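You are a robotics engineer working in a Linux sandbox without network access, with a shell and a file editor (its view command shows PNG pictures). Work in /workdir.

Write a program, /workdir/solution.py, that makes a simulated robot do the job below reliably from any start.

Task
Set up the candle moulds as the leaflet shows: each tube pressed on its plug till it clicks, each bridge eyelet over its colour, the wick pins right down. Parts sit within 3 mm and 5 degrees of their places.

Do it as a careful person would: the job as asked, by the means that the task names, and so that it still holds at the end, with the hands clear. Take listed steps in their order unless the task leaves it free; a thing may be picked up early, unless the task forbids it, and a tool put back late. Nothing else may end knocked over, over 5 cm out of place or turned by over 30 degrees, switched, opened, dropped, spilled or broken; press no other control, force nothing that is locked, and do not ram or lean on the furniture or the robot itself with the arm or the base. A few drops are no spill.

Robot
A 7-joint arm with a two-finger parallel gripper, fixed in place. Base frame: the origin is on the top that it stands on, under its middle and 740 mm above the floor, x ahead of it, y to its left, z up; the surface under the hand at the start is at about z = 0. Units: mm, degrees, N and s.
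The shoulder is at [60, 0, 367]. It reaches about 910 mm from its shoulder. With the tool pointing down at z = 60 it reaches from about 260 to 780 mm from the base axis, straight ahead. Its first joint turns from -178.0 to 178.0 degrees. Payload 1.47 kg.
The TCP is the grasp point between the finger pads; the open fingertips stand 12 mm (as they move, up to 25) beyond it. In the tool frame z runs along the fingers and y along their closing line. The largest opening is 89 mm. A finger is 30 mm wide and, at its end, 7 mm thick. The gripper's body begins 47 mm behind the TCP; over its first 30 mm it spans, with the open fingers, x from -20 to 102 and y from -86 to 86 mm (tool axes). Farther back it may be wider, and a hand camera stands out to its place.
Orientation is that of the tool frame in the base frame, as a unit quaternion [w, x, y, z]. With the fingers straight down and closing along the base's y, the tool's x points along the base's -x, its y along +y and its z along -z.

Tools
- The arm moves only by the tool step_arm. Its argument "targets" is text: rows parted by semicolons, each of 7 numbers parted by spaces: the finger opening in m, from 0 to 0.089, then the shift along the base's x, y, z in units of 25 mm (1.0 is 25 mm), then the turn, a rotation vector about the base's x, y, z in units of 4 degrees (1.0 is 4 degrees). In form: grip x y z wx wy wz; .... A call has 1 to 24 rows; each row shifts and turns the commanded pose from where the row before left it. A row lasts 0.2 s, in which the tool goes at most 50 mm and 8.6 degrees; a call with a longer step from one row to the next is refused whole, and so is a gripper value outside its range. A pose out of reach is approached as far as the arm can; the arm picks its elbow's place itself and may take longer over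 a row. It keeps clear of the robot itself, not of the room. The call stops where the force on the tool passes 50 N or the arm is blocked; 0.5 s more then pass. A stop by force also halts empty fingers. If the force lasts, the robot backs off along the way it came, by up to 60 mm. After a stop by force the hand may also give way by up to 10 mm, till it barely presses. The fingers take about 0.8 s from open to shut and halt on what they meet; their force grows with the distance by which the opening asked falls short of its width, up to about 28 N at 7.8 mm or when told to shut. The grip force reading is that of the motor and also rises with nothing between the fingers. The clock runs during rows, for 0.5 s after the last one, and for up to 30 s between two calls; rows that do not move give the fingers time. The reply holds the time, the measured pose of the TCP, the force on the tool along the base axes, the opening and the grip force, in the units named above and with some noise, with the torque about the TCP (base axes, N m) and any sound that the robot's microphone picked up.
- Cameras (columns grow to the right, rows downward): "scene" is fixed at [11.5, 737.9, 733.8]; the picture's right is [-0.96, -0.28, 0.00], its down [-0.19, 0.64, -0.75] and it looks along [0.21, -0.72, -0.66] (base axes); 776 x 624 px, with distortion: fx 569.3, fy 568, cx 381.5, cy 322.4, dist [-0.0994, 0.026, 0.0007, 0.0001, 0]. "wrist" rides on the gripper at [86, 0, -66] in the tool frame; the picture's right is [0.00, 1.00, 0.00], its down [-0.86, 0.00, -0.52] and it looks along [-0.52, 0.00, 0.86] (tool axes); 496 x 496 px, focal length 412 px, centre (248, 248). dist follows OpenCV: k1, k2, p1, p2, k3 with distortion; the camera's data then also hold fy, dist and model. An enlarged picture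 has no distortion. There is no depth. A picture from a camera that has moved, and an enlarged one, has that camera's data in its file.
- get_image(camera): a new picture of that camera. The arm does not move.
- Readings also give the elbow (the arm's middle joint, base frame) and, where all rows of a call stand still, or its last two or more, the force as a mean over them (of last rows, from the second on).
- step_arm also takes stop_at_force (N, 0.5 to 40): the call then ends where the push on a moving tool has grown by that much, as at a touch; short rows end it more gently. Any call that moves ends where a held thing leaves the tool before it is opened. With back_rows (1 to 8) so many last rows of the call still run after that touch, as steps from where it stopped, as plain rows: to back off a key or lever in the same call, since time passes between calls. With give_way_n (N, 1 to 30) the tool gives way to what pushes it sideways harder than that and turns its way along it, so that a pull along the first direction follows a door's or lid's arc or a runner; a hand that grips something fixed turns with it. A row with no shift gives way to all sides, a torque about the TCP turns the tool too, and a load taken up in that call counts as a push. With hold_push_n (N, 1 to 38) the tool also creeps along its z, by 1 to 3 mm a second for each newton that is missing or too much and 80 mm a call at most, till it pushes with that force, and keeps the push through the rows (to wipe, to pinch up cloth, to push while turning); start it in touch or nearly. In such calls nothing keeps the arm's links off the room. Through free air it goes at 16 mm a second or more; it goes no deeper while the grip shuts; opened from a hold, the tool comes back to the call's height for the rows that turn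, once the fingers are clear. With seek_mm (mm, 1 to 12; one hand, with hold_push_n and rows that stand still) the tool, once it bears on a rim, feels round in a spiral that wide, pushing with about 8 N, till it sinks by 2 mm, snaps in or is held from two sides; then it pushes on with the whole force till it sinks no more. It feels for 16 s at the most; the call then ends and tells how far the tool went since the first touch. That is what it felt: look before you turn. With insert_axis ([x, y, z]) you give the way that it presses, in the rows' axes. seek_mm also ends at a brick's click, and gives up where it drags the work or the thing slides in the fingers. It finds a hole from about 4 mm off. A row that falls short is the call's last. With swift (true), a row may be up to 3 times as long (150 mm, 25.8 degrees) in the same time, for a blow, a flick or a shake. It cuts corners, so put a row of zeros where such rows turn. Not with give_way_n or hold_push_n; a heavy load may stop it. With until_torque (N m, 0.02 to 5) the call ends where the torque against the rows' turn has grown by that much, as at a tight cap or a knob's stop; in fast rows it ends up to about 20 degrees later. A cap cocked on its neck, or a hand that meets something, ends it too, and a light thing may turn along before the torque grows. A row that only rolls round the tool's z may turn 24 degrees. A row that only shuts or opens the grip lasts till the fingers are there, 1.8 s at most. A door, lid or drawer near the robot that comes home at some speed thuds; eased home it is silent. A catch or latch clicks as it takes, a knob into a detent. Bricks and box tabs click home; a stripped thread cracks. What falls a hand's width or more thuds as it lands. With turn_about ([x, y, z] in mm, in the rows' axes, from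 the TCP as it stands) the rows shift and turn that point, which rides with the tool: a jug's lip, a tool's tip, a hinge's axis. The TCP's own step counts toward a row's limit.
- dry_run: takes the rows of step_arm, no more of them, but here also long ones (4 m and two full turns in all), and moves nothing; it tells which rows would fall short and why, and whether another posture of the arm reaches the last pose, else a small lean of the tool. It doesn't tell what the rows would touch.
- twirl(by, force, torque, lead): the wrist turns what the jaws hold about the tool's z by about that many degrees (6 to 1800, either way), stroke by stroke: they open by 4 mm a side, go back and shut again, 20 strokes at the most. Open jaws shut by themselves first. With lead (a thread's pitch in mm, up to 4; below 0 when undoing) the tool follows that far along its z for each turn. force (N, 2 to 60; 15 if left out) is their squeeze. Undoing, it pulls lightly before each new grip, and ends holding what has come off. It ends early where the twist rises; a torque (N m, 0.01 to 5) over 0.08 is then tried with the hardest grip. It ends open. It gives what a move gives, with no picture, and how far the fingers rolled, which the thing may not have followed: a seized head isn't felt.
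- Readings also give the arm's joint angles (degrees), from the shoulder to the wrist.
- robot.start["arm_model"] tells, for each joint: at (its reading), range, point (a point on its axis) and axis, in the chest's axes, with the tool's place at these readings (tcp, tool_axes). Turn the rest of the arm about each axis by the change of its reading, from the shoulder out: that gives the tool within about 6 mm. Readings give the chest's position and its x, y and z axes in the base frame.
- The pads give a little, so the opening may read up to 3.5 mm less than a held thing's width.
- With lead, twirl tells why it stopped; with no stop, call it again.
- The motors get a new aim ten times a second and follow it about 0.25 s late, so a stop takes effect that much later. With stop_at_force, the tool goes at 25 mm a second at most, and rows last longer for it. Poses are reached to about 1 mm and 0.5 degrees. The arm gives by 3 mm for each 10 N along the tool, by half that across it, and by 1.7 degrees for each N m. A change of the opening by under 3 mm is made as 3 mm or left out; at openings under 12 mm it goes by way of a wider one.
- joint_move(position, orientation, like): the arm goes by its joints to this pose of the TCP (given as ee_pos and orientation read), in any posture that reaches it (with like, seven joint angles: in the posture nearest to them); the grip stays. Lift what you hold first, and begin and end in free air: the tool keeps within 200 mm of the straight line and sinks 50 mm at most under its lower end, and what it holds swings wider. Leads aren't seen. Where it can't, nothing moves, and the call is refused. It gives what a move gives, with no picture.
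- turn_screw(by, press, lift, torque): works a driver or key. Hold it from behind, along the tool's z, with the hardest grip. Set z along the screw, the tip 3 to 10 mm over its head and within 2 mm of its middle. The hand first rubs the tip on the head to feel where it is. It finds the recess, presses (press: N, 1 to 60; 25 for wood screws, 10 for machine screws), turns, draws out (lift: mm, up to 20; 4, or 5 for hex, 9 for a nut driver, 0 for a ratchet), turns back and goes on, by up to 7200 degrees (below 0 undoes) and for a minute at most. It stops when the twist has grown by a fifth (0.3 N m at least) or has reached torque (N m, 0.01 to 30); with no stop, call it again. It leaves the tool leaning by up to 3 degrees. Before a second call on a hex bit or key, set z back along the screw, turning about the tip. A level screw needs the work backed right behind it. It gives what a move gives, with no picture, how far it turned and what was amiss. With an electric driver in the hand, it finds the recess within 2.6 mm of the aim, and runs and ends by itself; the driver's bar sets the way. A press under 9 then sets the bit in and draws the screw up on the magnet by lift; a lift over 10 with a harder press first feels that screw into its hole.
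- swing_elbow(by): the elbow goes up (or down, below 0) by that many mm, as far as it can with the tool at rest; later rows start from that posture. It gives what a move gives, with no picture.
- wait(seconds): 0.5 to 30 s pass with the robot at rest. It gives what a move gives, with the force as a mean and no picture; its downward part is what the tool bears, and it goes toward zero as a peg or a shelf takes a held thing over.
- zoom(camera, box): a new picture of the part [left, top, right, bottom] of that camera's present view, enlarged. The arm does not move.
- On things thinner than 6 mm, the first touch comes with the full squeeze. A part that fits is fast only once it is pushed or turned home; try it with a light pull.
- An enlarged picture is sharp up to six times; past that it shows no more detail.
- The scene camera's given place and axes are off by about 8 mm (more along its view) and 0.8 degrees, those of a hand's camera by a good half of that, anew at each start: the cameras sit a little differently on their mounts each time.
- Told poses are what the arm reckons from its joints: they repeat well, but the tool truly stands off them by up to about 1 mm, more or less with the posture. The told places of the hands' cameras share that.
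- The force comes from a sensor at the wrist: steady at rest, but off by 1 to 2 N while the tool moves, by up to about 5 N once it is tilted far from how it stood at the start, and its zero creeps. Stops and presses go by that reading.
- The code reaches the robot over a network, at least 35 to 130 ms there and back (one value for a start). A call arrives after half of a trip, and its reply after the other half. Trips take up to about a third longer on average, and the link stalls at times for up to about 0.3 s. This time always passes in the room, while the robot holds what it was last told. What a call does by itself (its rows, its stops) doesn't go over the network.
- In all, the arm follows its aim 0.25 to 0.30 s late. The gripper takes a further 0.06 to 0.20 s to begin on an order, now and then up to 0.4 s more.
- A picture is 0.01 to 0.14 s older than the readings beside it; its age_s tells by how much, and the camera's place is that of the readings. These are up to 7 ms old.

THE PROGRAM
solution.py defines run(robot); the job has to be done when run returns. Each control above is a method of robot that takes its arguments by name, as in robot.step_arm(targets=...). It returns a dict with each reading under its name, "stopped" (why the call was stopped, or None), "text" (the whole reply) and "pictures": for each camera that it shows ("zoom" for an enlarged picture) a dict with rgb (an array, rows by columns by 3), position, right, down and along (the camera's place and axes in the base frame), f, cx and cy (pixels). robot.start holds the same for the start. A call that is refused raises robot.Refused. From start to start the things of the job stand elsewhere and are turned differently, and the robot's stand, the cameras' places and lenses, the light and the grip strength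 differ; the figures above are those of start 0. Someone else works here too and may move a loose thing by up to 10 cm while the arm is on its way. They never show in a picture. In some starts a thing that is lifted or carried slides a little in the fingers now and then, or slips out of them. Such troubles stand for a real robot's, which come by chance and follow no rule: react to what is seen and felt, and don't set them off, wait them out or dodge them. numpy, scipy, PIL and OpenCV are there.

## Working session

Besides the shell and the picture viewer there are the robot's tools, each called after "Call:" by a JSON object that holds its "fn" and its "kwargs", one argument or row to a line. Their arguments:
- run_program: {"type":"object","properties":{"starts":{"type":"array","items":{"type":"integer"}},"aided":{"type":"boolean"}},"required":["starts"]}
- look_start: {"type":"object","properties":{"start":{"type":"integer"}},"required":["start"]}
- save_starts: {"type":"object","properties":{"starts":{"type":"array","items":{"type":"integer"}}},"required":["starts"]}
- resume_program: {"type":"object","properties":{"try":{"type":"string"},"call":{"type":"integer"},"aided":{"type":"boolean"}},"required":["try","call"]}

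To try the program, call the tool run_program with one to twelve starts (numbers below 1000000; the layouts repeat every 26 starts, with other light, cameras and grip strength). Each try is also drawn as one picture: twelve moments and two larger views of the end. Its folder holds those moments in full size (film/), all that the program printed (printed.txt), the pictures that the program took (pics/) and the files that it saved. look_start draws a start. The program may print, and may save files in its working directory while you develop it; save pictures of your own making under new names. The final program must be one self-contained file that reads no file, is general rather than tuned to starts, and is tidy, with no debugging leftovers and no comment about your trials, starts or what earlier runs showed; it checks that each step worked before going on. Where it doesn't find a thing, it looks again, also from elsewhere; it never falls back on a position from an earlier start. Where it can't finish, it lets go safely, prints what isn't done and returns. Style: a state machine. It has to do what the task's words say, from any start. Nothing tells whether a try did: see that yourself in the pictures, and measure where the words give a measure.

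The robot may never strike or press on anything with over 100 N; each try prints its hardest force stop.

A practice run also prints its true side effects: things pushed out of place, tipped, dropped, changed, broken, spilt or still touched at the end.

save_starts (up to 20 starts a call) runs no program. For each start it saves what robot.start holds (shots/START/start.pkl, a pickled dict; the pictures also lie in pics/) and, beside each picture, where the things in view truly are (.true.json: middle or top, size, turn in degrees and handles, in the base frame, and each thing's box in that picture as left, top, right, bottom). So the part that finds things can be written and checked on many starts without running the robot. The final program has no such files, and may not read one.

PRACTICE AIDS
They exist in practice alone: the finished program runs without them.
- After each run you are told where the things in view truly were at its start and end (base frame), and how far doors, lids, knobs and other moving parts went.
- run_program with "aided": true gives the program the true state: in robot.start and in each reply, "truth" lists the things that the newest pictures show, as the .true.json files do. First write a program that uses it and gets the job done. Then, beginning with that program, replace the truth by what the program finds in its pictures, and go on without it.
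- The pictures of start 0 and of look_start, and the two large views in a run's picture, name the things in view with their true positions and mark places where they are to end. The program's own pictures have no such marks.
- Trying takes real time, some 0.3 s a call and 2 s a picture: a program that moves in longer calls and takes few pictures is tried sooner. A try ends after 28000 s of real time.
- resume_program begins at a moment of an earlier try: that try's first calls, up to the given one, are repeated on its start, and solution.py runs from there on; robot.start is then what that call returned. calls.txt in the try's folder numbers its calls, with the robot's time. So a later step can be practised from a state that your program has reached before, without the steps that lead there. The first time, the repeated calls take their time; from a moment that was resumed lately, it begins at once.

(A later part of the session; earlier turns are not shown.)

```bash
cd /workdir && cat src/j_parts.py
```

```text
# ---------------------------------------------------------------- finding the loose parts

def standing_out(view, size):
    """How much lighter each pixel's red, green and blue are than is usual in a square of a size (mm) round it."""
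    half = int(np.clip(size / 2 * view.f / view.depth(view.at_height(view.middle, 20)), 1, 60))
    usual = cv2.medianBlur(view.rgb.astype(np.uint8), 2 * half + 1).astype(np.float32)
    return np.log((cv2.GaussianBlur(view.rgb, (0, 0), 0.8) + 8) / (usual + 8))


def colour_mask(view, colour):
    """One where a pixel has a colour, and less where it might, as teal is dulled by the glow of the wood."""
    if colour not in view.cache:
        _, red, blue = np.moveaxis(view.tones(0.8), -1, 0)
        if colour == "red":
            mask = (red + 0.8 * blue > 0.33) & (red > 0.48)
        elif colour == "yellow":
            mask = (blue + 0.9 * red < -0.38) & (blue < -0.58)
        elif colour == "teal":
            mask = (0.75 * (red < -0.13) + 0.25 * (red < -0.27)) * (blue > -0.35)
        elif colour == "cream":
            mask = (standing_out(view, 45)[..., 1] > 0.06) & (red > 0) & (red < 0.27) & (blue > -0.36)
            mask = cv2.morphologyEx(mask.astype(np.uint8), cv2.MORPH_OPEN, square(view, 5))
        else:
            mask = above(np.abs(standing_out(view, 11)).max(-1), 0.1, 0.05)
        view.cache[colour] = mask.astype(np.float32)
    return view.cache[colour]


def square(view, size):
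    """A square of about a size (mm) on the table, in pixels."""
    return np.ones([int(np.clip(size * view.f / view.eye[2], 3, 25))] * 2)


def blobs(view, colour, smallest, largest, known):
    """The patches of a colour, not on a known solid, whose area (square mm) lies in a range: mask and middle."""
    shades = colour_mask(view, colour).copy()
    rows, columns = np.nonzero(shades)
    shades[rows, columns] *= ~hidden(known, view.eye, view.at_height(np.column_stack([columns, rows]), 0))
    for level in np.unique(shades[shades > 0]):
        mask = (shades >= level).astype(np.uint8)
        count, labels, _, middles = cv2.connectedComponentsWithStats(cv2.dilate(mask, square(view, 6)))
        sizes = np.bincount(labels.ravel(), mask.ravel())
        for i in range(1, count):
            if smallest < sizes[i] * (view.depth(view.at_height(middles[i], 30)) / view.f) ** 2 < largest:
                yield (mask * (labels == i)).astype(np.float32), middles[i]


def painted_side(radius, low, high):
    """Points on a cylinder's side, and their outward normals times the areas they stand for."""
    angles, shares = grid(np.arange(0, 360, 10), np.linspace(0.1, 0.9, 5))
    points = radius * heading(angles) + (low + shares[:, None] * (high - low)) * EZ
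    return np.stack([points, heading(angles) * 2 * np.pi * radius * (high - low) / len(angles)])


def painted_end(inner, outer, middle, normal):
    """The same for a flat ring."""
    angles, shares = grid(np.arange(0, 360, 15), np.linspace(0.15, 0.85, 4))
    points = middle + np.sqrt(inner ** 2 + shares[:, None] * (outer ** 2 - inner ** 2)) * heading(angles)
    return np.stack([points, 0 * points + normal * np.pi * (outer ** 2 - inner ** 2) / len(angles)])


def painted_drum(radius, low, high):
    return np.hstack([painted_side(radius, low, high), painted_end(0, radius, low * EZ, -EZ),
                      painted_end(0, radius, high * EZ, EZ)])


def seen_paint(paint, poses, view):
    """For each pose, the painted points, and how many square pixels each stands for."""
    points, normals = apply(poses, paint[0]), paint[1] @ np.swapaxes(poses[:, :3, :3], 1, 2)
    return points, np.maximum(dot(normals, view.eye - points), 0) * view.f ** 2 / view.depth(points).clip(1) ** 3


def evidence(shape, at, views, blockers, tolerance):
    """The number of a shape's edge points that lie near a seen edge, less a price for each that should."""
    total = 0.0
    for view in views:
        scan = Scan(view, shape, at, 4 * tolerance, blockers)
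        if scan.count:
            total += (scan.support(tolerance * scan.per_mm / scan.step)[:, HALF_SCAN] - 0.35).sum()
    return total


def grasps(width, tilts, anchors, insets, offsets, face, wanted):
    """Tool poses in a part's frame that close along its y axis, and a cost for each.

    An anchor on the part lies on the pad, at an inset from its tip and an offset from its middle.
    face holds points at which the pads can touch; the wanted number of them should lie on the pad.
    """
    tip = finger_reach(width)
    tools = np.array([pose(anchor) @ turn(EY, 180 + tilt) @ pose((offset, 0, inset - tip))
                      for tilt, anchor, inset, offset in itertools.product(tilts, anchors, insets, offsets)])
    local = apply(inverse(tools), face)
    touching = ((np.abs(local[..., 0]) < 13.5) & (local[..., 2] < tip) & (local[..., 2] > tip - 30)).sum(1)
    costs = (2 * np.maximum(1, wanted / touching.clip(1)) ** 2 + np.abs(local.mean(1)[:, 0]) / 6
             + angle_between(z_axis(tools), -EZ).clip(0, 30) / 10)
    return tools[touching > 0.5 * wanted], costs[touching > 0.5 * wanted]


def axis_points(low, high):
    return np.arange(low + 0.25, high, 0.5)[:, None] * EZ


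class Part:
    """A loose part that is round about its z axis.

    home is its place in the stand's frame. On its way there it may first touch at the height entry above it,
    and it is in once it is no higher than slack; drops are the heights from which it may be let go.
    sway is how far a guess at its tilt may be off, and touch the force with which it is set down.
    """

    spins = np.arange(0, 360, 15.0)
    sway, touch, drops = 5.0, 5.0, (0.0,)

    def __init__(self, name, colour, shape, paints, width, length, home):
        self.name, self.colour, self.shape, self.paints = name, colour, shape, paints
        self.width, self.length, self.home = width, length, pose(home)
        self.outline = np.vstack([solid.outline() for solid in shape.solids])

    def middle(self, at):
        return origin(at) + z_axis(at) * self.length / 2

    def apart(self, a, b):
        """How far two poses differ: the shift of the middle and the turn."""
        return np.array([norm(self.middle(a) - self.middle(b)), angle_between(z_axis(a), z_axis(b))])

    def resting(self, axes):
        """Poses with these z axes, centred over the origin, that touch the floor at height zero."""
        poses = np.array([along((0, 0, 0), axis) @ pose((0, 0, -self.length / 2)) for axis in axes])
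        return shifted(poses, -apply(poses, self.outline)[..., 2].min(1)[:, None] * EZ)

    def lying(self, step):
        return self.resting(heading(np.arange(0, 360, step)))

    def leaning(self, slopes, step):
        return self.resting([EZ + slope * side for slope in slopes for side in heading(np.arange(0, 360, step))])

    def rests(self):
        """The ways in which it may be found."""
        return np.concatenate([self.resting([EZ, -EZ]), self.lying(7.5), self.leaning((0.17, 0.36), 30)])

    def parkings(self):
        """The ways in which it can be set aside, the better first."""
        return [self.resting([EZ]), self.lying(45)]

    def colour_share(self, poses, views, blockers=()):
        """For each pose, how much of what should be coloured is; a half where none of it shows."""
        right, total = np.full(len(poses), 4.0), 8.0
        for view, (colour, paint) in itertools.product(views, self.paints.items()):
            points, areas = seen_paint(paint, poses, view)
            areas = areas * view.shows(points, blockers) / view.f ** 2 * 1e5
            right = right + dot(areas, sample(colour_mask(view, colour), view.project(points)))
            total = total + areas.sum(1)
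        return right / total

    def covering(self, view, mask, middle, floor):
        """Resting poses whose coloured faces would cover a blob."""
        paint, = self.paints.values()
        poses = shifted(self.rests(), floor * EZ + view.at_height(middle, floor + 20) * [1, 1, 0])
        for _ in range(2):
            points, areas = seen_paint(paint, poses, view)
            centres = (points * areas[..., None]).sum(1) / areas.sum(1)[:, None].clip(1e-6)
            poses = shifted(poses, view.at_height(middle, centres[:, 2]) - centres)
        points, areas = seen_paint(paint, poses, view)
        areas = areas * view.shows(points)
        both = dot(areas, sample(mask, view.project(points)))
        overlaps = both / (areas.sum(1) + mask.sum() - both)
        return poses[overlaps > max(0.25, 0.6 * overlaps.max())]

    def patches(self, view, world):
        """The blobs in a view that may belong to it."""
        colour, = self.paints
        return blobs(view, colour, self.width, 3 * self.width ** 2, world.coloured(colour, self.name))

    def hints(self, view, world):
        """Places at which a view from afar may show it."""
        return [view.at_height(middle, 25) for _, middle in self.patches(view, world)]

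    def guesses(self, views, world):
        return [at for view in views for mask, middle in self.patches(view, world)
                for floor in world.floors(view, middle) for at in self.covering(view, mask, middle, floor)]

    def fit(self, at, views, shift, tilt, blockers=(), reaches=(6.0, 2.5)):
        frame = pose(self.middle(at), at[:3, :3])
        return fit(self.shape, at, views, [shift] * 3 + [tilt, tilt, 0], frame, blockers, reaches)

    def confirm(self, at, views, shift, tilt, blockers):
        """The pose near a guess at which the views show it; None where they do not."""
        fits = [self.fit(at, views, shift, tilt, blockers)]
        if fits[0][1] < 0.8:
            fits.append(self.fit(at, views, shift + 2.5, 1.5 * tilt, blockers, (12, 6, 2.5)))
        at, agreement = max(fits, key=lambda found: found[1])
        coloured = self.colour_share(at[None], views, blockers)[0]
        return at if agreement > np.interp(coloured, (0.05, 0.1, 0.3), (0.87, 0.73, 0.58)) else None

    def recognise(self, views, world):
        """The pose that the views bear out best; None where there is none."""
        blockers, poses = world.solids([self.name]), np.array(self.guesses(views, world))
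        if len(poses) == 0:
            return None
        shares = self.colour_share(poses, views, blockers)
        poses = poses[[i for i in np.argsort(-shares)[:140] if shares[i] > 0.2]]
        tried = []
        for at in sorted(poses, key=lambda at: -evidence(self.shape, at, views, blockers, 1.5)):
            if len(tried) < 7 and all((self.apart(at, other) > (6, 4 * self.sway)).any() for other in tried):
                tried.append(at)
        found = [at for at in (self.confirm(at, views, 3.5, self.sway, blockers) for at in tried) if at is not None]
        return max(found, key=lambda at: evidence(self.shape, at, views, blockers, 0.4), default=None)


class Plug(Part):
    sway, entry, slack, hover = 8.0, STAND_TOP - SEAT_FLOOR, 2.8, 40.0

    def __init__(self, colour):
        radius = TUBE_RADIUS[colour] + 1.5
        super().__init__(f"{colour} plug", colour, PLUG[colour], {colour: painted_drum(radius - 0.5, 0, 18)},
                         2 * radius, PLUG_HEIGHT, (SEAT_X[colour], 0, SEAT_FLOOR))
        self.grasps = grasps(self.width, np.arange(-165, 181, 15), [10.4 * EZ], (3.5, 6.5), (-9, 0, 9),
                             axis_points(0, FLANGE_TOP), 14)

    def rests(self):
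        return np.concatenate([self.resting([EZ, -EZ]), self.lying(22.5), self.leaning([0.42], 45)])


class Tube(Part):
    entry, slack, hover = PLUG_HEIGHT - FLANGE_TOP, 4.0, 40.0

    def __init__(self, colour):
        radius = TUBE_RADIUS[colour]
        super().__init__(f"{colour} tube", colour, TUBE[colour], {colour: painted_side(radius + 0.3, *BAND)},
                         2 * radius, TUBE_LENGTH, (SEAT_X[colour], 0, SEAT_FLOOR + FLANGE_TOP))
        self.grasps = grasps(self.width, np.arange(-165, 181, 15), [z * EZ for z in (25, 35, 45, 55)], (4.5, 9, 14),
                             [0], axis_points(0, TUBE_LENGTH), 52)

    def may_roll_off(self, at, board):
        """Whether it lies on the board so near the edge that it would go over if it rolled a little."""
        at = inverse(board) @ at
        roll = (0.2 * self.width + 4) * unit(np.cross(EZ, z_axis(at)))
        over = (np.abs(self.middle(at) + [roll, -roll])[:, :2] > TUBE_BOARD.solids[0].half[:2]).any()
        return abs(at[2, 2]) < 0.07 and self.middle(at)[2] > self.width / 2 + BOARD_TOP / 2 and over


class Pin(Part):
    sway, touch, drops = 3.0, 4.0, (0.0, 7.0, 14.0)
    entry, slack, hover = PIN_NECK, 8.0, PIN_NECK + 22

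    def __init__(self, colour):
        tip = POST_SHOULDER + BRIDGE_THICKNESS - PIN_NECK
        super().__init__(f"pin for the {colour} mould", colour, PIN, {}, 15.0, PIN_LENGTH, (SEAT_X[colour], 0, tip))
        self.grasps = grasps(self.width, np.arange(-75, 76, 15), [PIN_HEAD * EZ], (3, 6), (-9, 0, 9),
                             axis_points(94.5, 107.5), 22)

    def lying(self, step):
        return self.resting(heading(np.arange(0, 360, step)) + 0.063 * EZ)

    def patches(self, view, world):
        return blobs(view, "cream", 40, 800, world.coloured("pin", self.name))

    def head_votes(self, heads, views, world):
        """In how many views there is a light spot at each of some places."""
        return sum(sample(colour_mask(view, "cream"), view.project(heads)) * view.shows(heads, world.solids([self.name]))
                   for view in views)

    def with_shaft(self, heads, views, dips):
        """Poses, with the head at one of some places, whose shafts lie on thin lines."""
        side, dip = grid(np.arange(0, 360, 2), dips)
        ways = heading(side) * np.cos(np.radians(dip))[:, None] - np.sin(np.radians(dip))[:, None] * EZ
        points = heads[:, None, None] + ways[:, None] * np.arange(16, 98, 6)[:, None]
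        thin = sum(sample(colour_mask(view, "steel"), view.project(points)).mean(-1) for view in views) / len(views)
        best = np.column_stack(np.unravel_index(np.argsort(-thin, axis=None)[:25], thin.shape))
        return [along(heads[head] + PIN_HEAD * ways[way], -ways[way]) for head, way in best
                if thin[head, way] > thin.mean() + 0.2 + 0.3 / len(views)]

    def hints(self, view, world):
        return [place for place in super().hints(view, world) if self.with_shaft(place[None], [view], [4])]

    def guesses(self, views, world):
        """Poses at which two views show a head with a shaft."""
        found = []
        for view in views:
            for _, middle in self.patches(view, world):
                heads = view.at_height(middle, np.arange(6, 135, 3))
                votes = self.head_votes(heads, views, world)
                if votes.max() > 1.5:
                    found += self.with_shaft(heads[votes > votes.max() - 0.5], views, np.arange(-20, 60, 4))
        return found

    def recognise(self, views, world):
        """Looks into its eyelet and the holders first."""
        holders = [world.poses["pin board"] @ pose((x, y, BOARD_TOP)) for x, y in HOLDERS]
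        for place in [world.poses["stand"] @ self.home, *holders]:
            if well_shown(apply(place, PIN_HEAD * EZ), views, world.solids([self.name])):
                at = self.confirm(place, views, 1.5, 2, world.solids([self.name]))
                if at is not None and (self.apart(at, place) < (6, 5)).all():
                    return at
        at = super().recognise(views, world)
        return at if at is not None and self.head_votes(apply(at, [PIN_HEAD * EZ]), views, world)[0] > 1.5 else None

    def parkings(self):
        return [self.lying(45)]


class Bridge(Part):
    """The one part that is not round: its x axis runs from the red eyelet to the teal one."""

    spins = np.zeros(1)
    entry, slack, hover = POST_TOP - POST_SHOULDER, 3.5, 40.0

    def __init__(self):
        paints = {c: painted_end(4.6, 7.2, np.array([SEAT_X[c], 0, BRIDGE_THICKNESS]), EZ) for c in COLOURS}
        super().__init__("bridge", None, BRIDGE, paints, 20.0, BRIDGE_THICKNESS, (0, 0, POST_SHOULDER))
        x, z = grid(np.arange(-129, 130, 2), np.arange(1, 10, 2))
        tools, costs = grasps(self.width, np.arange(-45, 46, 15), [(x, 0, 5) for x in range(-96, 97, 12)],
                              (3.5, 7), [0], np.column_stack([x, 0 * x, z]), 50)
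        self.grasps = np.concatenate([tools, turn(EZ, 180) @ tools]), np.tile(costs, 2)

    def apart(self, a, b):
        return np.array([norm(self.middle(a) - self.middle(b)), norm(rotation_between(a, b))])

    def parkings(self):
        return [turn(EZ, np.arange(0, 360, 30))]

    def patches(self, view, world):
        return [blob for c in COLOURS for blob in blobs(view, c, 25, 400, world.coloured(c, self.name))]

    def guesses(self, views, world):
        """Poses, level from side to side, that put two eyelets on blobs of their colours."""
        found, heights = [], np.arange(BRIDGE_THICKNESS, POST_TOP + 14, 4)
        for view in views:
            rays = [(SEAT_X[c], view.at_height(middle, heights)) for c in COLOURS
                    for _, middle in blobs(view, c, 25, 400, world.coloured(c, self.name))]
            for (x_a, a), (x_b, b) in itertools.combinations(rays, 2):
                spans = b - a[:, None]
                fitting = (np.abs(norm(spans) - (x_b - x_a)) < 2.5) & (np.abs(spans[..., 2]) < 0.5 * (x_b - x_a))
                for i, j in np.argwhere(fitting):
                    slope = turn(EY, angle_between(spans[i, j], EZ) - 90)
                    found.append(flat(*a[i], bearing(spans[i, j])) @ slope @ pose((-x_a, 0, -BRIDGE_THICKNESS)))
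        return found

    def fit(self, at, views, shift, tilt, blockers=(), reaches=(6.0, 2.5)):
        frame = pose(self.middle(at), at[:3, :3])
        return fit(self.shape, at, views, [shift] * 3 + [tilt, tilt / 4, tilt / 4], frame, blockers, reaches)
```

```bash
cd /workdir && cat src/m_job.py
```

```text
# ---------------------------------------------------------------- the job

SURVEY_BEARINGS = (-85, -42, 0, 42, 85)
MOST_STEPS, MOST_SETBACKS, MOST_SEARCHES = 600, 8, 3
DETOUR_COST = 20.0


class Job:
    """A state machine: each state is a method that does one thing, checks it and returns the next state."""

    def __init__(self, robot):
        self.arm, self.world = Arm(robot), World()
        self.planner = Planner(self.world)
        self.plugs, self.tubes, self.pins = ({c: kind(c) for c in COLOURS} for kind in (Plug, Tube, Pin))
        self.bridge = Bridge()
        self.steps = [list(self.plugs.values()), list(self.tubes.values()), [self.bridge], list(self.pins.values())]
        self.parts = list(itertools.chain(*self.steps))
        self.done, self.clicked, self.set_aside, self.doubted = set(), set(), set(), set()
        self.last_seen, self.setbacks, self.searches = {}, collections.Counter(), collections.Counter()
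        self.part = self.grasp = self.held = self.goals = self.goal = self.target = None
        self.ready = self.parking = self.inspected = False
        self.fumbles = 0

    def run(self):
        state = self.survey
        for _ in range(MOST_STEPS):
            try:
                state = state()
            except (Trouble, ValueError) as trouble:
                state = self.recover(trouble)
            if state is None:
                break
        self.finish()

    # ------------------------------------------------------------ moving

    def space(self):
        if self.held is None:
            return Space(self.world.obstacles(), self.arm.grip)
        return Space(self.world.obstacles(), self.part.width, apply(self.held, self.part.outline))

    def go(self, joints):
        """Brings the arm to a posture: straight out of a narrow place, across by the joints, and straight in."""
        arm = self.arm
        across, step = (arm.travel, 25.0) if self.held is None else (arm.convey, GENTLE_STEP)
        first, *stops = self.space().route(arm.joints, joints)
        if first is not arm.joints:
            arm.glide(shifted(arm.aim, origin(tool_pose(first)) - origin(tool_pose(arm.joints))), step)
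        for stop in stops:
            across(stop)
        if stops[-1] is not joints:
            arm.glide(tool_pose(joints), step)
        arm.rest(1.0)

    def go_near(self, target, rise=0.0, back=0.0):
        """Brings the tool to a pose from which it can go straight to a target."""
        arm, space, tool = self.arm, self.space(), offset(target, rise, back)
        self.target = target
        near = norm(origin(tool) - origin(arm.tool)) < 45 and norm(rotation_between(arm.tool, tool)) < 20
        if not (near and space.is_straight(arm.tool, tool) and joint_margin(follow(arm.joints, target)) > 3):
            joints, cost = space.rate(tool[None], target[None])
            if not np.isfinite(cost[0]):
                raise Trouble("a pose is out of the arm's reach")
            self.go(joints[0])
        arm.settle(tool)

    def go_to_any(self, choices):
        """Goes to the first of some postures that the arm gets to; tells whether there was one."""
        for joints in choices:
            with contextlib.suppress(Trouble):
                self.go(joints)
                return True
        return False

    def withdraw(self):
        """Draws the hand up, clear of whatever may lie round it."""
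        ways = [origin(tool_pose(way)) for _, way in self.space().ways_out(self.arm.joints)]
        self.arm.shift(min(ways, key=lambda place: max(0, 200 - place[2])) - ways[0], step=GENTLE_STEP)

    # ------------------------------------------------------------ looking

    def tour(self, points, distances, earlier=()):
        """Sharp views of some points from different sides."""
        views = list(earlier)
        lean, side, farther = grid((15, 27, 38), np.arange(0, 360, 20), (1.0, 1.3))
        directions = heading(side) * np.sin(np.radians(lean))[:, None] + np.cos(np.radians(lean))[:, None] * EZ
        for distance in distances:
            eyes = points.mean(0) + distance * farther[:, None] * directions
            if self.go_to_any(viewpoints(self.space(), self.arm.joints, eyes, points, self.world.solids_of(["leaflet"]),
                                         (38 - lean) / 8 + (farther - 1) * 8, [view.pose for view in views])):
                views.append(self.arm.look_sharp())
                views[-1].screens += self.load()
        return views

    def look_round(self):
        """Turns the camera, from high up, to one part of the table after another."""
        foot = SHOULDER * EX
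        for side in SURVEY_BEARINGS[::-1] if self.arm.joints[0] > 0 else SURVEY_BEARINGS:
            eyes = foot + np.array([[440], [500]]) * heading(0.27 * side) + 620 * EZ
            points = patch(pose(foot) @ turn(EZ, side) @ pose(430 * EX), 220, 220, 0)
            if self.go_to_any(viewpoints(self.space(), self.arm.joints, eyes, points, [])):
                yield side

    def load(self):
        """The solids of the part in the fingers."""
        if self.held is None:
            return []
        return [solid.placed(self.arm.tool @ self.held, 1.0) for solid in self.part.shape.solids]

    def note(self, part, at):
        self.world.put(part.name, part.shape, at)
        self.last_seen[part], self.searches[part] = part.middle(at), 0

    def missing(self):
        return [part for part in self.parts if part.name not in self.world.poses]

    def loose(self):
        """The parts that lie at a known place and are still to be put home."""
        return [part for part in self.parts if part.name in self.world.poses and part not in self.done]

    def find(self, parts, views):
        """Notes those of some parts that two of the views show from near."""
        for part in parts:
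            at = part.recognise(views, self.world)
            if at is not None:
                self.last_seen[part] = part.middle(at)
                if well_shown(part.middle(at), views):
                    self.note(part, at)

    def see(self, part, *guesses):
        """Looks from where the hand is whether a part lies near one of some poses, and notes where."""
        view = self.arm.look_at(apply(np.array(guesses), part.outline), 8)
        for guess in guesses:
            at = part.confirm(guess, [view], 1.4, 2.5, self.world.solids([part.name]))
            if at is not None:
                self.note(part, at)
                return True
        return False

    def expect(self, part, *guesses):
        if not self.see(part, *guesses):
            self.world.forget(part.name)
            raise Trouble(f"the {part.name} is not where it should be")

    def stand_is_unmoved(self):
        at, blockers = self.world.poses["stand"], self.world.solids(["stand"]) + self.load()
        seen, agreement = fit(STAND, at, [self.arm.look()], (2, 2, 0.5, 0, 0, 0.6), blockers=blockers)
        return agreement > 0.45 and norm(origin(seen @ self.part.home) - origin(at @ self.part.home)) < 2.5

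    # ------------------------------------------------------------ where the parts belong

    def home(self, part):
        """A part's place: a tube's is on its plug and a pin's under its eyelet, as those were last seen."""
        at = self.world.poses["stand"] @ part.home
        if isinstance(part, Tube):
            guide = self.world.poses[self.plugs[part.colour].name] @ pose(PLUG_HEIGHT * EZ)
        elif isinstance(part, Pin):
            guide = self.world.poses[self.bridge.name] @ pose((SEAT_X[part.colour], 0, BRIDGE_THICKNESS))
        else:
            return at
        return shifted(at, (origin(guide) - origin(at)) * [1, 1, 0])

    def is_home(self, part):
        return (part.apart(self.world.poses[part.name], self.world.poses["stand"] @ part.home) < (3.5, 4.5)).all()

    def is_covered(self, part):
        """Whether a later step has put something on it."""
        if isinstance(part, Plug):
            return self.tubes[part.colour] in self.done
        later = {Tube: [self.bridge], Bridge: self.pins.values(), Pin: []}[type(part)]
        return not self.done.isdisjoint(later)

    def parkings(self, part, near):
        """Sets of poses in which a part could be set aside, the better sets first."""
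        for rests in part.parkings():
            spots = self.planner.spots(part, norm(apply(rests, part.outline)[..., :2]).max() + 20, near)
            if spots:
                yield shifted(rests[None], np.array(spots)[:, None]).reshape(-1, 4, 4)

    def plan_home(self, part):
        goals = shifted(self.home(part), np.outer(part.drops, EZ))
        return Plan(*self.planner.grasp(part, goals), goals, False)

    def plan_aside(self, part):
        for goals in self.parkings(part, self.last_seen[part]):
            plan = Plan(*self.planner.grasp(part, goals), goals, True)
            if np.isfinite(plan.cost):
                return plan
        return Plan(np.inf, None, None, True)

    def begin(self, part, plan):
        self.part, (_, self.grasp, self.goals, self.parking) = part, plan
        return self.reach

    # ------------------------------------------------------------ states: finding things

    def survey(self):
        """Finds the stand, the two boards, the leaflet and whatever else is in the way."""
        self.arm.shift(max(0, 420 - self.arm.tool[2, 3]) * EZ, step=40)
        views = [self.arm.look() for _ in self.look_round()]
        if not views:
            raise Trouble("there is no place to look from")
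        found = find_furniture(views)
        for name, shape in FURNITURE.items():
            self.world.put(name, shape, found[shape][0])
        self.world.clutter = find_clutter(views) + [self.world.wall(), UNSEEN_PARTS]
        self.world.bare_spots = find_bare_table(views)
        return self.calibrate

    def calibrate(self):
        """Measures the stand, and how the camera sits on the hand."""
        points, views = patch(self.world.poses["stand"], 125, 35, 40), []
        for distances in ((310, 310, 310, 250), (330, 270)):
            views = self.tour(points, distances, views)
            found = fit_stand(self.world.poses["stand"], views)
            if found is not None:
                self.arm.mount, self.world.poses["stand"] = found
                self.arm.calibrated = True
                return self.take_stock
        raise Trouble("the stand was not seen well")

    def take_stock(self):
        """Finds the parts on and round the two boards."""
        views = self.tour(patch(self.world.poses["pin board"], 125, 45, 40), (340, 340))
        self.world.refit("pin board", views)
        self.find_pins(views)
        self.find([self.bridge], views)
        views = self.tour(patch(self.world.poses["tube board"], 105, 125, 25), (360, 360, 360))
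        self.world.refit("tube board", views)
        self.find([*self.plugs.values(), *self.tubes.values()], views)
        self.world.clutter.remove(UNSEEN_PARTS)
        self.ready = True
        return self.choose

    def find_pins(self, views):
        """Looks into the holders, with the pin board either way round."""
        def in_holders(board):
            holders = [solid.placed(board) for solid in PIN_BOARD.solids]
            found = {pin: pin.confirm(board @ pose((x, y, BOARD_TOP)), views, 1.5, 2, holders)
                     for pin, (x, y) in zip(self.pins.values(), HOLDERS)}
            return board, {pin: at for pin, at in found.items() if at is not None}

        boards = self.world.poses["pin board"] @ turn(EZ, [0, 180])
        self.world.poses["pin board"], found = max(map(in_holders, boards), key=lambda trial: len(trial[1]))
        for pin, at in found.items():
            self.note(pin, at)

    def hiding_places(self, part):
        """Where a part was last seen, then wherever a view from high up hints at it, then round about."""
        board = "tube board" if isinstance(part, (Plug, Tube)) else "pin board"
        start = self.last_seen.get(part, origin(self.world.poses[board]))
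        yield start
        hints = [place for _ in self.look_round() for place in part.hints(self.arm.look_sharp(), self.world)]
        hints.sort(key=lambda place: norm(place - start))
        yield from spread_out(hints, 70)[:4]
        if self.searches[part] > 1 or not hints:
            yield from start + 170 * heading(np.arange(0, 360, 72) + 25 * self.searches[part])

    def search(self):
        """Looks for a part that is not where it should be, and takes in what else has changed there."""
        part, world = self.part, self.world
        self.searches[part] += 1
        self.withdraw()
        self.arm.set_grip(WIDE_OPEN)
        for place in self.hiding_places(part):
            views = self.tour(patch(pose(place * [1, 1, 0]), 100, 100, 25), (360, 360, 360))
            for name in ("tube board", "pin board"):
                if well_shown(origin(world.poses[name]), views):
                    world.refit(name, views)
            for other in self.loose():
                if well_shown(self.last_seen[other], views):
                    world.put(other.name, other.shape, other.confirm(world.poses[other.name], views, 2.5, 3,
                                                                     world.solids([other.name])))
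            self.find(self.missing(), views)
            if part.name in world.poses:
                break
        return self.choose

    def inspect(self):
        """Looks the stand over, and takes up again whatever on it is not as it was left."""
        world, before = self.world, self.world.poses["stand"]
        if self.held is None:
            self.arm.set_grip(WIDE_OPEN)
        views = self.tour(patch(before, 125, 30, 70), (320, 320, 320))
        if not world.refit("stand", views):
            raise Trouble("the stand was not found")
        for part in self.done:
            world.poses[part.name] = world.poses["stand"] @ inverse(before) @ world.poses[part.name]
        self.doubted.clear()
        for part in [part for part in self.parts[::-1] if part in self.done]:
            if isinstance(part, Plug) and self.is_covered(part):
                continue
            at = part.confirm(world.poses[part.name], views, 1.5, 2, world.solids([part.name]))
            if at is not None:
                self.note(part, at)
            if at is None or not self.is_home(part):
                self.doubted.add(part)
                if self.held is None and not self.is_covered(part):
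                    self.done.remove(part)
                    world.put(part.name, part.shape, at)
        self.inspected = True
        if self.held is None:
            return self.choose
        self.goals = shifted(self.home(self.part), np.outer(self.part.drops, EZ))
        return self.carry

    # ------------------------------------------------------------ states: moving a part

    def choose(self):
        """Takes up the easiest part of the first step that is not done."""
        self.target = None
        step = next((step for step in self.steps if not self.done.issuperset(step)), None)
        if step is None:
            return None if self.inspected else self.inspect
        at_hand = [part for part in step if part in self.loose()]
        for part in self.missing():
            if self.searches[part] < (MOST_SEARCHES if part in step and not at_hand else 1):
                self.part = part
                return self.search
        for part in at_hand:
            if self.is_home(part):
                self.part = part
                return self.finish_part
        for tube in self.tubes.values():
            if tube in self.loose() and tube not in self.set_aside and tube.may_roll_off(
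                    self.world.poses[tube.name], self.world.poses["tube board"]):
                plan = self.plan_aside(tube)
                if np.isfinite(plan.cost):
                    return self.begin(tube, plan)
        return self.choose_way(at_hand) if at_hand else None

    def choose_way(self, parts):
        """Plans to take a part straight home, or by way of a place where it can be taken better."""
        plans = {part: self.plan_home(part) for part in parts}
        part = min(parts, key=lambda part: plans[part].cost - 10 * (part is self.part))
        direct = plans[part]
        if direct.cost > DETOUR_COST + 10 and (part not in self.set_aside or np.isinf(direct.cost)):
            for other in sorted(parts, key=lambda other: other is not part):
                detour = self.plan_aside(other)
                if detour.cost + DETOUR_COST < direct.cost:
                    return self.begin(other, detour)
        if np.isinf(direct.cost):
            self.part = part
            self.world.forget(part.name)
            raise Trouble(f"the {part.name} cannot be taken where it lies")
        return self.begin(part, direct)

    def reach(self):
        """Brings the open hand near the part, and makes sure that it and its neighbours still lie there."""
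        part, poses = self.part, self.world.poses
        at = poses[part.name]
        cost = self.planner.taking(part, (at @ self.grasp)[None])[0]
        self.go_near(at @ self.grasp, back=BACK_OFF)
        self.arm.set_grip(part.width + PICK_ROOM)
        self.expect(part, at)
        for tube in self.tubes.values():
            if tube is not part and tube in self.loose() and norm(self.last_seen[tube] - self.last_seen[part]) < 110:
                self.see(tube, poses[tube.name])
        changed = self.planner.taking(part, (poses[part.name] @ self.grasp)[None])[0] > cost + 6
        return self.choose if changed or (part.apart(at, poses[part.name]) > (5, 6)).any() else self.take

    def take(self):
        """Grips the part and lifts it clear."""
        arm, part, at = self.arm, self.part, self.world.poses[self.part.name]
        tool = at @ self.grasp
        arm.settle(offset(tool, back=BACK_OFF))
        self.world.forget(part.name)
        self.clicked.discard(part)
        self.inspected, self.fumbles, arm.sounds = False, 0, ""
        if not arm.line(offset(arm.aim, back=-BACK_OFF), step=5, stop_at_force=5):
            raise Trouble(f"the hand met something on its way to the {part.name}")
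        arm.settle(tool)
        arm.set_grip(part.width - 4.5)
        if not arm.holds(part.width):
            raise Trouble(f"the fingers did not get the {part.name}")
        self.held = inverse(arm.tool) @ at
        for shift in self.planner.way_out(part, at, arm.tool)[1]:
            arm.glide(shifted(arm.aim, shift), LIFT_STEP)
        return self.carry

    def carry(self):
        """Brings the part over its place."""
        part = self.part
        self.goal = self.planner.place(part, self.held, self.goals, self.arm.tool)
        if self.goal is None:
            return self.choose_other_place
        self.go_near(self.goal @ inverse(self.held), rise=part.hover)
        return self.aim if self.parking or self.inspected or self.stand_is_unmoved() else self.inspect

    def choose_other_place(self):
        """Finds a place to set aside a part that cannot be put home as it is held."""
        for goals in self.parkings(self.part, origin(self.arm.tool)):
            if self.planner.place(self.part, self.held, goals, self.arm.tool) is not None:
                self.goals, self.parking = goals, True
                return self.carry
        raise Trouble(f"there is no place to set the {self.part.name} down")

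    def aim(self):
        """Measures how the part sits in the fingers."""
        arm, part = self.arm, self.part
        at = arm.tool @ self.held
        views, pads = [arm.look_at(apply(at, part.outline), 10)], offset(arm.tool, back=8 - finger_reach(part.width))
        for spread, reaches in (((2, 0.4, 2, 0.7, 3, 0.5), (5, 2.5)), ((6, 0.4, 6, 0.7, 14, 0.5), (18, 8, 2.5))):
            seen, agreement = fit(part.shape, at, views, spread, pads, reaches=reaches)
            if agreement > 0.58:
                self.held = inverse(arm.tool) @ seen
                if (part.apart(at, seen) < (4, 5)).all():
                    return self.put
                self.target = None
                raise Trouble(f"the {part.name} has slid in the fingers")
        if self.parking:
            return self.put
        raise Trouble(f"the {part.name} was not seen well in the fingers")

    def put(self):
        """Lowers the part till it touches, and feels round for its seat where it touches too early."""
        arm, part = self.arm, self.part
        tool = self.goal @ inverse(self.held)
        entry, slack, turns = (6, 8, []) if self.parking else (part.entry, part.slack, [0, 180, 90, 270])
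        arm.settle(offset(tool, part.hover))
        for miss in [0 * EX, *(1.6 * heading(np.array(turns) + 45 * self.fumbles))]:
            arm.settle(offset(shifted(tool, miss), entry + 4))
            arm.shift(-(entry + 7) * EZ, step=1.5 if entry < 50 else 3, stop_at_force=part.touch)
            if not arm.holds(part.width):
                raise Trouble(f"the {part.name} slipped out")
            if arm.tool[2, 3] - tool[2, 3] < slack:
                return self.let_go
        raise Trouble(f"the {part.name} did not go in")

    def let_go(self):
        """Opens the fingers, draws back and looks where the part stands."""
        arm, part = self.arm, self.part
        at, self.held = arm.tool @ self.held, None
        self.note(part, at)
        self.listen()
        arm.set_grip(part.width + RELEASE_ROOM)
        arm.glide(offset(arm.aim, back=55), step=10)
        if self.parking:
            self.set_aside.add(part)
            self.expect(part, self.goal, at)
            return self.choose
        self.expect(part, self.home(part), at)
        if not self.is_home(part):
            raise Trouble(f"the {part.name} is not quite in its place")
        return self.finish_part

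    def finish_part(self):
        """Presses a tube on till it clicks and a pin right down."""
        part = self.part
        if isinstance(part, Tube):
            if part not in self.clicked:
                self.press(part.width - 12, 38)
            if part not in self.clicked and self.height(part) > 0.9:
                raise Trouble(f"the {part.name} did not click")
        elif isinstance(part, Pin) and self.height(part) > 1.2:
            self.press(0, 5)
        if not self.is_home(part):
            raise Trouble(f"the {part.name} is not quite in its place")
        self.done.add(part)
        return self.choose

    def listen(self):
        if "snap" in self.arm.sounds:
            self.clicked.add(self.part)

    def height(self, part):
        return self.world.poses[part.name][2, 3] - part.home[2, 3]

    def press(self, opening, force):
        """Presses on top of the part with the fingertips, up to a force, and looks at it."""
        arm, part = self.arm, self.part
        tool = self.planner.press(part, opening)
        self.inspected = False
        arm.set_grip(opening)
        self.go_near(tool, rise=PRESS_HOVER)
        arm.settle(offset(tool, 4))
        arm.press(force, tool[2, 3] - self.height(part) - 2)
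        self.listen()
        arm.shift(30 * EZ)
        self.expect(part, self.home(part), self.world.poses[part.name])

    # ------------------------------------------------------------ states: trouble, and ending

    def recover(self, trouble):
        """Goes on after a step that did not work, unless that keeps happening."""
        print(f"Setback: {trouble}")
        self.setbacks[self.part] += 1
        if self.setbacks[self.part] > (MOST_SETBACKS if self.ready else 2):
            return None
        return self.get_free if self.ready else self.survey

    def get_free(self):
        """Draws the hand back from where a step stopped, and tries that step another way."""
        arm, part = self.arm, self.part
        arm.rest(0.5)
        arm.aim = arm.tool
        dropped = self.held is not None and not arm.holds(part.width)
        if self.target is not None and not dropped:
            self.planner.failed.append(self.target)
        self.target = None
        if dropped:
            self.last_seen[part], self.held = part.middle(arm.tool @ self.held), None
        if self.held is not None:
            self.fumbles += 1
            self.back_off(rise=np.clip(self.goals[0, 2, 3] + part.hover - (arm.tool @ self.held)[2, 3], 8, 120))
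            return self.carry if self.fumbles < 3 else self.choose_other_place
        if 0 < arm.grip < part.width:
            arm.set_grip(max(arm.opening, part.width) + RELEASE_ROOM)
        self.back_off(back=50)
        if dropped and self.done:
            self.withdraw()
            return self.inspect
        return self.choose

    def back_off(self, rise=0.0, back=0.0):
        """Moves the tool up or back along the fingers, as far as that is free."""
        for share in (1, 0.5, 0.25):
            tool = offset(self.arm.aim, share * rise, share * back)
            if self.space().is_straight(self.arm.aim, tool):
                self.arm.line(tool, step=8, stop_at_force=12)
                break

    def finish(self):
        """Sets down whatever is still held, leaves the hand clear and tells how far the job got."""
        arm = self.arm
        with contextlib.suppress(Trouble):
            if self.held is not None:
                if arm.holds(self.part.width):
                    arm.shift(-arm.tool[2, 3] * EZ, step=4, stop_at_force=4)
                self.held = None
                arm.set_grip(self.part.width + RELEASE_ROOM)
                self.back_off(back=55)
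            self.withdraw()
        undone = [part.name for part in self.parts if part not in self.done]
        doubted = [part.name for part in self.parts if part in self.done & self.doubted]
        print(f"Not done: {', '.join(undone)}." if undone else "The candle moulds are set up.")
        if doubted:
            print(f"Not seen in place at the last look: {', '.join(doubted)}.")


def run(robot):
    Job(robot).run()
```

```bash
cd /workdir && cat src/a_head.py src/f_vision.py
```

```text
"""Sets up the candle moulds: plugs, tubes, bridge and wick pins, in the leaflet's order.

Units are mm, degrees and N, in the robot's base frame unless a name says otherwise.
"""
import collections
import contextlib
import copy
import itertools

import cv2
import numpy as np
from scipy import fft, ndimage
from scipy.spatial.transform import Rotation

# ---------------------------------------------------------------- geometry

EX, EY, EZ = np.eye(3)


class Trouble(Exception):
    """A step did not work."""


def norm(v):
    return np.linalg.norm(v, axis=-1)


def unit(v):
    v = np.asarray(v, float)
    return v / np.maximum(norm(v)[..., None], 1e-12)


def dot(a, b):
    return (a * b).sum(-1)


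def wrap(angle):
    return (angle + 180.0) % 360.0 - 180.0


def angle_between(a, b):
    return np.degrees(np.arccos(np.clip(dot(unit(a), unit(b)), -1, 1)))


def bearing(v):
    return np.degrees(np.arctan2(v[..., 1], v[..., 0]))


def heading(angle):
    a = np.radians(angle)
    return np.stack([np.cos(a), np.sin(a), np.zeros_like(a)], -1)


def pose(position=(0, 0, 0), axes=None):
    """A 4x4 pose, or an array of them."""
    position = np.asarray(position, float)
    axes = np.eye(3) if axes is None else np.asarray(axes, float)
    out = np.zeros(np.broadcast_shapes(position.shape[:-1], axes.shape[:-2]) + (4, 4))
    out[..., :3, :3], out[..., :3, 3], out[..., 3, 3] = axes, position, 1
    return out


def spin(vector):
    """The pose that turns about the origin by a rotation vector."""
    vector = np.asarray(vector, float)
    axes = Rotation.from_rotvec(vector.reshape(-1, 3), degrees=True).as_matrix()
    return pose(axes=axes.reshape(vector.shape[:-1] + (3, 3)))


def turn(axis, angle):
    return spin(np.asarray(angle, float)[..., None] * axis)


def inverse(t):
    axes = np.swapaxes(t[..., :3, :3], -1, -2)
    return pose(-(axes @ t[..., :3, 3:])[..., 0], axes)


def apply(t, points):
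    return np.asarray(points, float) @ np.swapaxes(t[..., :3, :3], -1, -2) + (
        t[..., None, :3, 3] if t.ndim > 2 else t[:3, 3])


def origin(t):
    return t[..., :3, 3]


def z_axis(t):
    return t[..., :3, 2]


def shifted(t, by):
    return pose(by) @ t


def rotation_between(a, b):
    """The rotation vector that turns the axes of pose a into those of pose b."""
    return Rotation.from_matrix(b[:3, :3] @ a[:3, :3].T).as_rotvec(degrees=True)


def moved(t, shift, rotation):
    """Pose t, turned about its own origin and shifted."""
    return pose(origin(t) + shift, spin(rotation)[..., :3, :3] @ t[:3, :3])


def blend(a, b, shares):
    shares = np.asarray(shares, float)[..., None]
    return moved(a, shares * (origin(b) - origin(a)), shares * rotation_between(a, b))


def along(position, axis):
    """A pose with this z axis, and its x axis level."""
    z = unit(axis)
    x = np.cross(EZ, z)
    x = unit(x) if norm(x) > 1e-6 else EX
    return pose(position, np.stack([x, np.cross(z, x), z], -1))


def flat(x, y, z, yaw):
    return pose(np.stack(np.broadcast_arrays(x, y, z), -1)) @ turn(EZ, yaw)


def grid(*values):
    return [v.ravel().astype(float) for v in np.meshgrid(*values, indexing="ij")]


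def spread_out(points, distance):
    """The points that are not within a distance of an earlier one."""
    kept = []
    for point in points:
        if all(norm(point - other) > distance for other in kept):
            kept.append(point)
    return kept

# ---------------------------------------------------------------- pictures

CAMERA_IN_TOOL = pose((86.3, 0, -66.5), np.array([[0, -0.856, -0.517], [1, 0, 0], [0, -0.517, 0.856]]))


def finger_solids(opening):
    """What the fingers hide, in the tool frame."""
    face, tip = opening / 2, finger_reach(opening)
    return [box((-x, x), (side * (face - 0.7), side * (face + thick)), (tip + low, tip + high))
            for side in (-1, 1) for x, thick, low, high in ((17, 8.5, -14, 0.8), (17, 15, -42, -10), (17, 45, -75, -36))]


class View:
    """A picture with the camera that took it; mount is the correction of the camera's told pose."""

    def __init__(self, picture, mount=None, screens=()):
        self.rgb = np.asarray(picture["rgb"])[..., :3].astype(np.float32)
        axes = np.stack([picture["right"], picture["down"], picture["along"]], -1)
        self.told = pose(picture["position"], Rotation.from_matrix(axes).as_matrix())
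        self.f, self.middle = picture["f"], np.array([picture["cx"], picture["cy"]]) - 0.5
        self.size = np.array(self.rgb.shape[1::-1])
        self.screens = list(screens)
        self.cache = {}
        self.remount(np.eye(4) if mount is None else mount)

    def remount(self, mount):
        self.pose = self.told @ mount
        self.eye = origin(self.pose)

    def depth(self, points):
        return (points - self.eye) @ z_axis(self.pose)

    def project(self, points):
        p = (points - self.eye) @ self.pose[:3, :3]
        return self.middle + self.f * p[..., :2] / np.maximum(p[..., 2:], 1e-3)

    def rays(self, pixels):
        slopes = (np.asarray(pixels, float) - self.middle) / self.f
        return slopes @ self.pose[:3, :2].T + z_axis(self.pose)

    def at_height(self, pixels, z):
        rays = self.rays(pixels)
        return self.eye + rays * ((z - self.eye[2]) / np.minimum(rays[..., 2], -1e-3))[..., None]

    def shows(self, points, blockers=(), border=2):
        pixels = self.project(points)
        inside = ((pixels > border) & (pixels < self.size - 1 - border)).all(-1)
        inside[inside] = ~hidden(self.screens + list(blockers), self.eye, points[inside])
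        return inside

    def tones(self, blur):
        """The picture's log brightness and two log colour ratios, blurred."""
        blur = 0.8 * 1.4 ** round(np.log(blur / 0.8) / np.log(1.4))
        if blur not in self.cache:
            r, g, b = np.moveaxis(np.log(cv2.GaussianBlur(self.rgb, (0, 0), blur) + 8), -1, 0)
            self.cache[blur] = np.dstack([(r + g + b) / 3, r - g, b - g])
        return self.cache[blur]

    def sharpened(self, tiles):
        """The view at twice the size, pieced together from enlarged pictures that overlap."""
        out = copy.copy(self)
        out.f, out.middle, out.size, out.cache = 2 * self.f, 2 * self.middle + 0.5, 2 * self.size, {}
        whole = cv2.resize(self.rgb, None, fx=2, fy=2, interpolation=cv2.INTER_CUBIC)
        total, weights = 1e-6 * whole, 1e-6
        for tile in tiles:
            scale = out.f / tile.f
            placing = np.column_stack([scale * np.eye(2), out.middle - scale * tile.middle])
            inset = np.minimum(*(np.minimum(i, i[::-1, ::-1]) for i in np.indices(tile.rgb.shape[:2]))) + 0.5
            weight = cv2.warpAffine(inset.clip(0, 40).astype(np.float32), placing, tuple(out.size))[..., None]
            rgb = cv2.warpAffine(tile.rgb, placing, tuple(out.size), flags=cv2.INTER_CUBIC,
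                                 borderMode=cv2.BORDER_REPLICATE)
            gain = (weight * whole).sum((0, 1)) / (weight * rgb).sum((0, 1)).clip(1)
            total, weights = total + weight * gain * rgb, weights + weight
        out.rgb = (total / weights).clip(0, 255).astype(np.float32)
        return out


def sample(image, pixels):
    rows = np.asarray(pixels, np.float32).reshape(-1, 2)
    count, width = len(rows), 1024
    rows = np.vstack([rows, np.zeros((width - count % width, 2), np.float32)]).reshape(-1, width, 2)
    values = cv2.remap(image, np.clip(rows, -9, 9999), None, cv2.INTER_LINEAR, borderMode=cv2.BORDER_REPLICATE)
    return values.reshape(-1, *image.shape[2:])[:count].reshape(pixels.shape[:-1] + image.shape[2:])


# ---------------------------------------------------------------- fitting a shape's edges to pictures

HALF_SCAN = 16


class Scan:
    """How strong the picture's edges are along short lines across a shape's expected edges."""

    def __init__(self, view, shape, at, reach, blockers):
        points, tangents, numbers = shape.edges(apply(inverse(at), view.eye))
        shown = view.shows(apply(at, points), blockers, border=6)
        self.view, self.own, self.numbers = view, points[shown], numbers[shown]
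        self.points = apply(at, self.own)
        self.count = len(self.points)
        if self.count == 0:
            return
        self.pixels = view.project(self.points)
        tangents = unit(view.project(self.points + 0.1 * tangents[shown] @ at[:3, :3].T) - self.pixels)
        self.normals = tangents[:, ::-1] * [-1, 1]
        self.per_mm = view.f / np.median(view.depth(self.points))
        self.step = max(0.6, reach * self.per_mm / HALF_SCAN)
        across = np.arange(-HALF_SCAN - 1, HALF_SCAN + 2)[:, None, None] * self.step * self.normals[:, None, None]
        beside = np.linspace(-1, 1, 5)[:, None] * max(2.0, 0.6 * self.per_mm) * tangents[:, None, None]
        tones = sample(view.tones(max(0.8, 0.6 * self.step)), self.pixels[:, None, None] + across + beside).mean(2)
        slope = (tones[:, 2:] - tones[:, :-2]) * [1, 0.8, 0.6]
        self.strength = norm(slope)
        self.noise = 0.012 + 1.5 * np.percentile(self.strength, 35)

    def support(self, width):
        """For each place on each line, how well an edge there agrees with the picture."""
        s = self.strength
        peaks = (s >= ndimage.maximum_filter1d(s, 3, axis=1)) * s ** 2 / (s ** 2 + (1.5 * self.noise) ** 2)
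        peaks *= 0.6 + 0.4 * s / s.max(1, keepdims=True).clip(1e-6)
        peaks[:, [0, -1]] = 0
        places = np.arange(s.shape[1])
        spread = np.exp(-0.5 * ((places[:, None] - places) / width) ** 2)
        support = (peaks[:, :, None] * spread).max(1)
        support[:, [0, -1]] = support.mean(1, keepdims=True) * 0.5
        return support

    def nearest(self, width):
        """The offset (pixels) of the best edge near the middle of each line, and how far it is trusted."""
        s = self.strength
        inner, before, after = s[:, 1:-1], s[:, :-2], s[:, 2:]
        offsets = np.arange(1 - HALF_SCAN, HALF_SCAN) + np.clip(
            0.5 * (after - before) / np.maximum(2 * inner - before - after, 1e-9), -0.5, 0.5)
        offsets = offsets * self.step
        trust = ((inner >= before) & (inner > after)) * inner ** 2 / (inner ** 2 + (1.5 * self.noise) ** 2)
        best = (trust * np.sqrt(inner) * np.exp(-0.5 * (offsets / width) ** 2)).argmax(1)
        rows = np.arange(self.count)
        return offsets[rows, best], trust[rows, best]

    def slopes(self, frame):
        """Pixels across each edge for a shift (mm) and a turn (degrees) of the shape in a frame's axes."""
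        view = self.view
        across = self.normals @ view.pose[:3, :2].T * view.f
        across -= dot(self.normals, self.pixels - view.middle)[:, None] * z_axis(view.pose)
        across /= view.depth(self.points)[:, None]
        levers = np.radians(np.cross(self.points - origin(frame), across))
        return np.hstack([across @ frame[:3, :3], levers @ frame[:3, :3]])


def nudge(frame, change):
    """The motion that a shift and a turn in a frame's axes amount to."""
    shift, rotation = change.reshape(2, 3) @ frame[:3, :3].T
    return pose(origin(frame) + shift) @ spin(rotation) @ pose(-origin(frame))


def search_edges(scans, frame, spread):
    """The change within about spread that lays the most expected edges on seen ones."""
    random = np.random.default_rng(0)
    slopes = [scan.slopes(frame) / scan.step for scan in scans]

    def scores(changes, supports):
        total = 0
        for slope, support in zip(slopes, supports):
            places = np.clip(changes @ slope.T + HALF_SCAN + 0.5, 0, 2 * HALF_SCAN).astype(int)
            total = total + support[np.arange(len(support)), places].sum(1)
        return total / sum(map(len, slopes)) - 0.004 * ((changes / spread) ** 2).sum(1)

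    changes = np.vstack([np.zeros(6), random.normal(size=(2500, 6)) * spread * random.uniform(0.4, 1.2, (2500, 1))])
    for width, keep, jitter in ((2.2, 40, 0.25), (1.6, 20, 0.12), (1.1, 8, 0.06), (0.9, 1, 0.0)):
        best = changes[np.argsort(-scores(changes, [scan.support(width) for scan in scans]))[:keep]]
        changes = np.vstack([best, np.repeat(best, 800 // keep, 0) + random.normal(size=(800, 6)) * spread * jitter])
    return best[0]


def edge_equations(scan, width):
    """Each edge point's offset from the seen edge (pixels), and its weight."""
    width = max(width * scan.per_mm, 1.0)
    offsets, trust = scan.nearest(width)
    return offsets, trust * np.exp(-0.5 * (offsets / width) ** 2) / (0.7 ** 2 + (0.12 * scan.per_mm) ** 2)


def agreeing(scan):
    """How many edge points lie on a seen edge, given that the camera may be a little off its place."""
    offsets, trust = scan.nearest(max(0.4 * scan.per_mm, 1.5))
    shifts = np.column_stack(grid(*[np.linspace(-0.6, 0.6, 5)] * 2)) * scan.per_mm
    near = np.abs(offsets - shifts @ scan.normals.T) < max(0.35 * scan.per_mm, 1.2)
    return (near & (trust > 0.3)).sum(1).max()


def fit(shape, at, views, spread, frame=None, blockers=(), reaches=(6.0, 2.5)):
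    """Moves pose at till the shape's edges lie on those in the views; also gives the share that do.

    spread is how far it may be off: a shift and a turn along the axes of frame.
    """
    frame = pose(origin(at)) if frame is None else frame
    spread = np.maximum(np.array(spread, float), 1e-4)

    def scan_all(reach):
        scans = [Scan(view, shape, at, reach, blockers) for view in views]
        return [scan for scan in scans if scan.count >= 5]

    total = np.zeros(6)
    for reach in reaches:
        scans = scan_all(reach)
        if scans:
            change = search_edges(scans, frame, spread * reach / reaches[0])
            motion = nudge(frame, change)
            at, frame, total = motion @ at, motion @ frame, total + change
    for width in (0.6, 0.45, 0.3, 0.3, 0.2, 0.2):
        scans = scan_all(1.2)
        if not scans:
            break
        slopes = np.vstack([scan.slopes(frame) for scan in scans])
        offsets, weights = np.hstack([edge_equations(scan, width) for scan in scans])
        normal = slopes.T @ (slopes * weights[:, None]) / 6 + np.diag(spread ** -2)
        change = np.linalg.solve(normal, slopes.T @ (offsets * weights) / 6 - total / spread ** 2)
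        motion = nudge(frame, change)
        at, frame, total = motion @ at, motion @ frame, total + change
    return at, sum(map(agreeing, scans)) / (sum(scan.count for scan in scans) + 4)


def calibrate(shape, at, sightings):
    """The camera's mount and the pose of a shape that stands level on the table, and how much play they leave.

    sightings holds views from different places, each with the shape's pose as fitted to it alone.
    """
    rows = []
    for view, seen in sightings:
        scan = Scan(view, shape, seen, 1.2, ())
        offsets, weights = edge_equations(scan, 0.2)
        rows.append((view, scan.own, scan.pixels + offsets[:, None] * scan.normals, scan.normals, np.sqrt(weights / 6)))
    spread = np.array([4, 4, 6, 0.6, 0.6, 0.6, 50, 50, 10] + [0.3, 0.3, 0.3, 0.04, 0.04, 0.04] * len(rows))

    def unpack(x):
        return nudge(np.eye(4), x[:6]), at @ flat(x[6], x[7], 0, x[8])

    def misses(x):
        mount, place = unpack(x)
        out = [x / spread]
        for (view, own, pixels, normals, weights), play in zip(rows, x[9:].reshape(-1, 6)):
            view.remount(mount @ nudge(np.eye(4), play))
            out.append(dot(view.project(apply(place, own)) - pixels, normals) * weights)
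        return np.concatenate(out)

    x = np.zeros(len(spread))
    for _ in range(3):
        now = misses(x)
        slopes = np.stack([misses(x + 1e-3 * step) - now for step in np.eye(len(x))], -1) / 1e-3
        x -= np.linalg.lstsq(slopes, now, rcond=None)[0]
    return *unpack(x), np.abs(x[9:] / spread[9:]).max()
```

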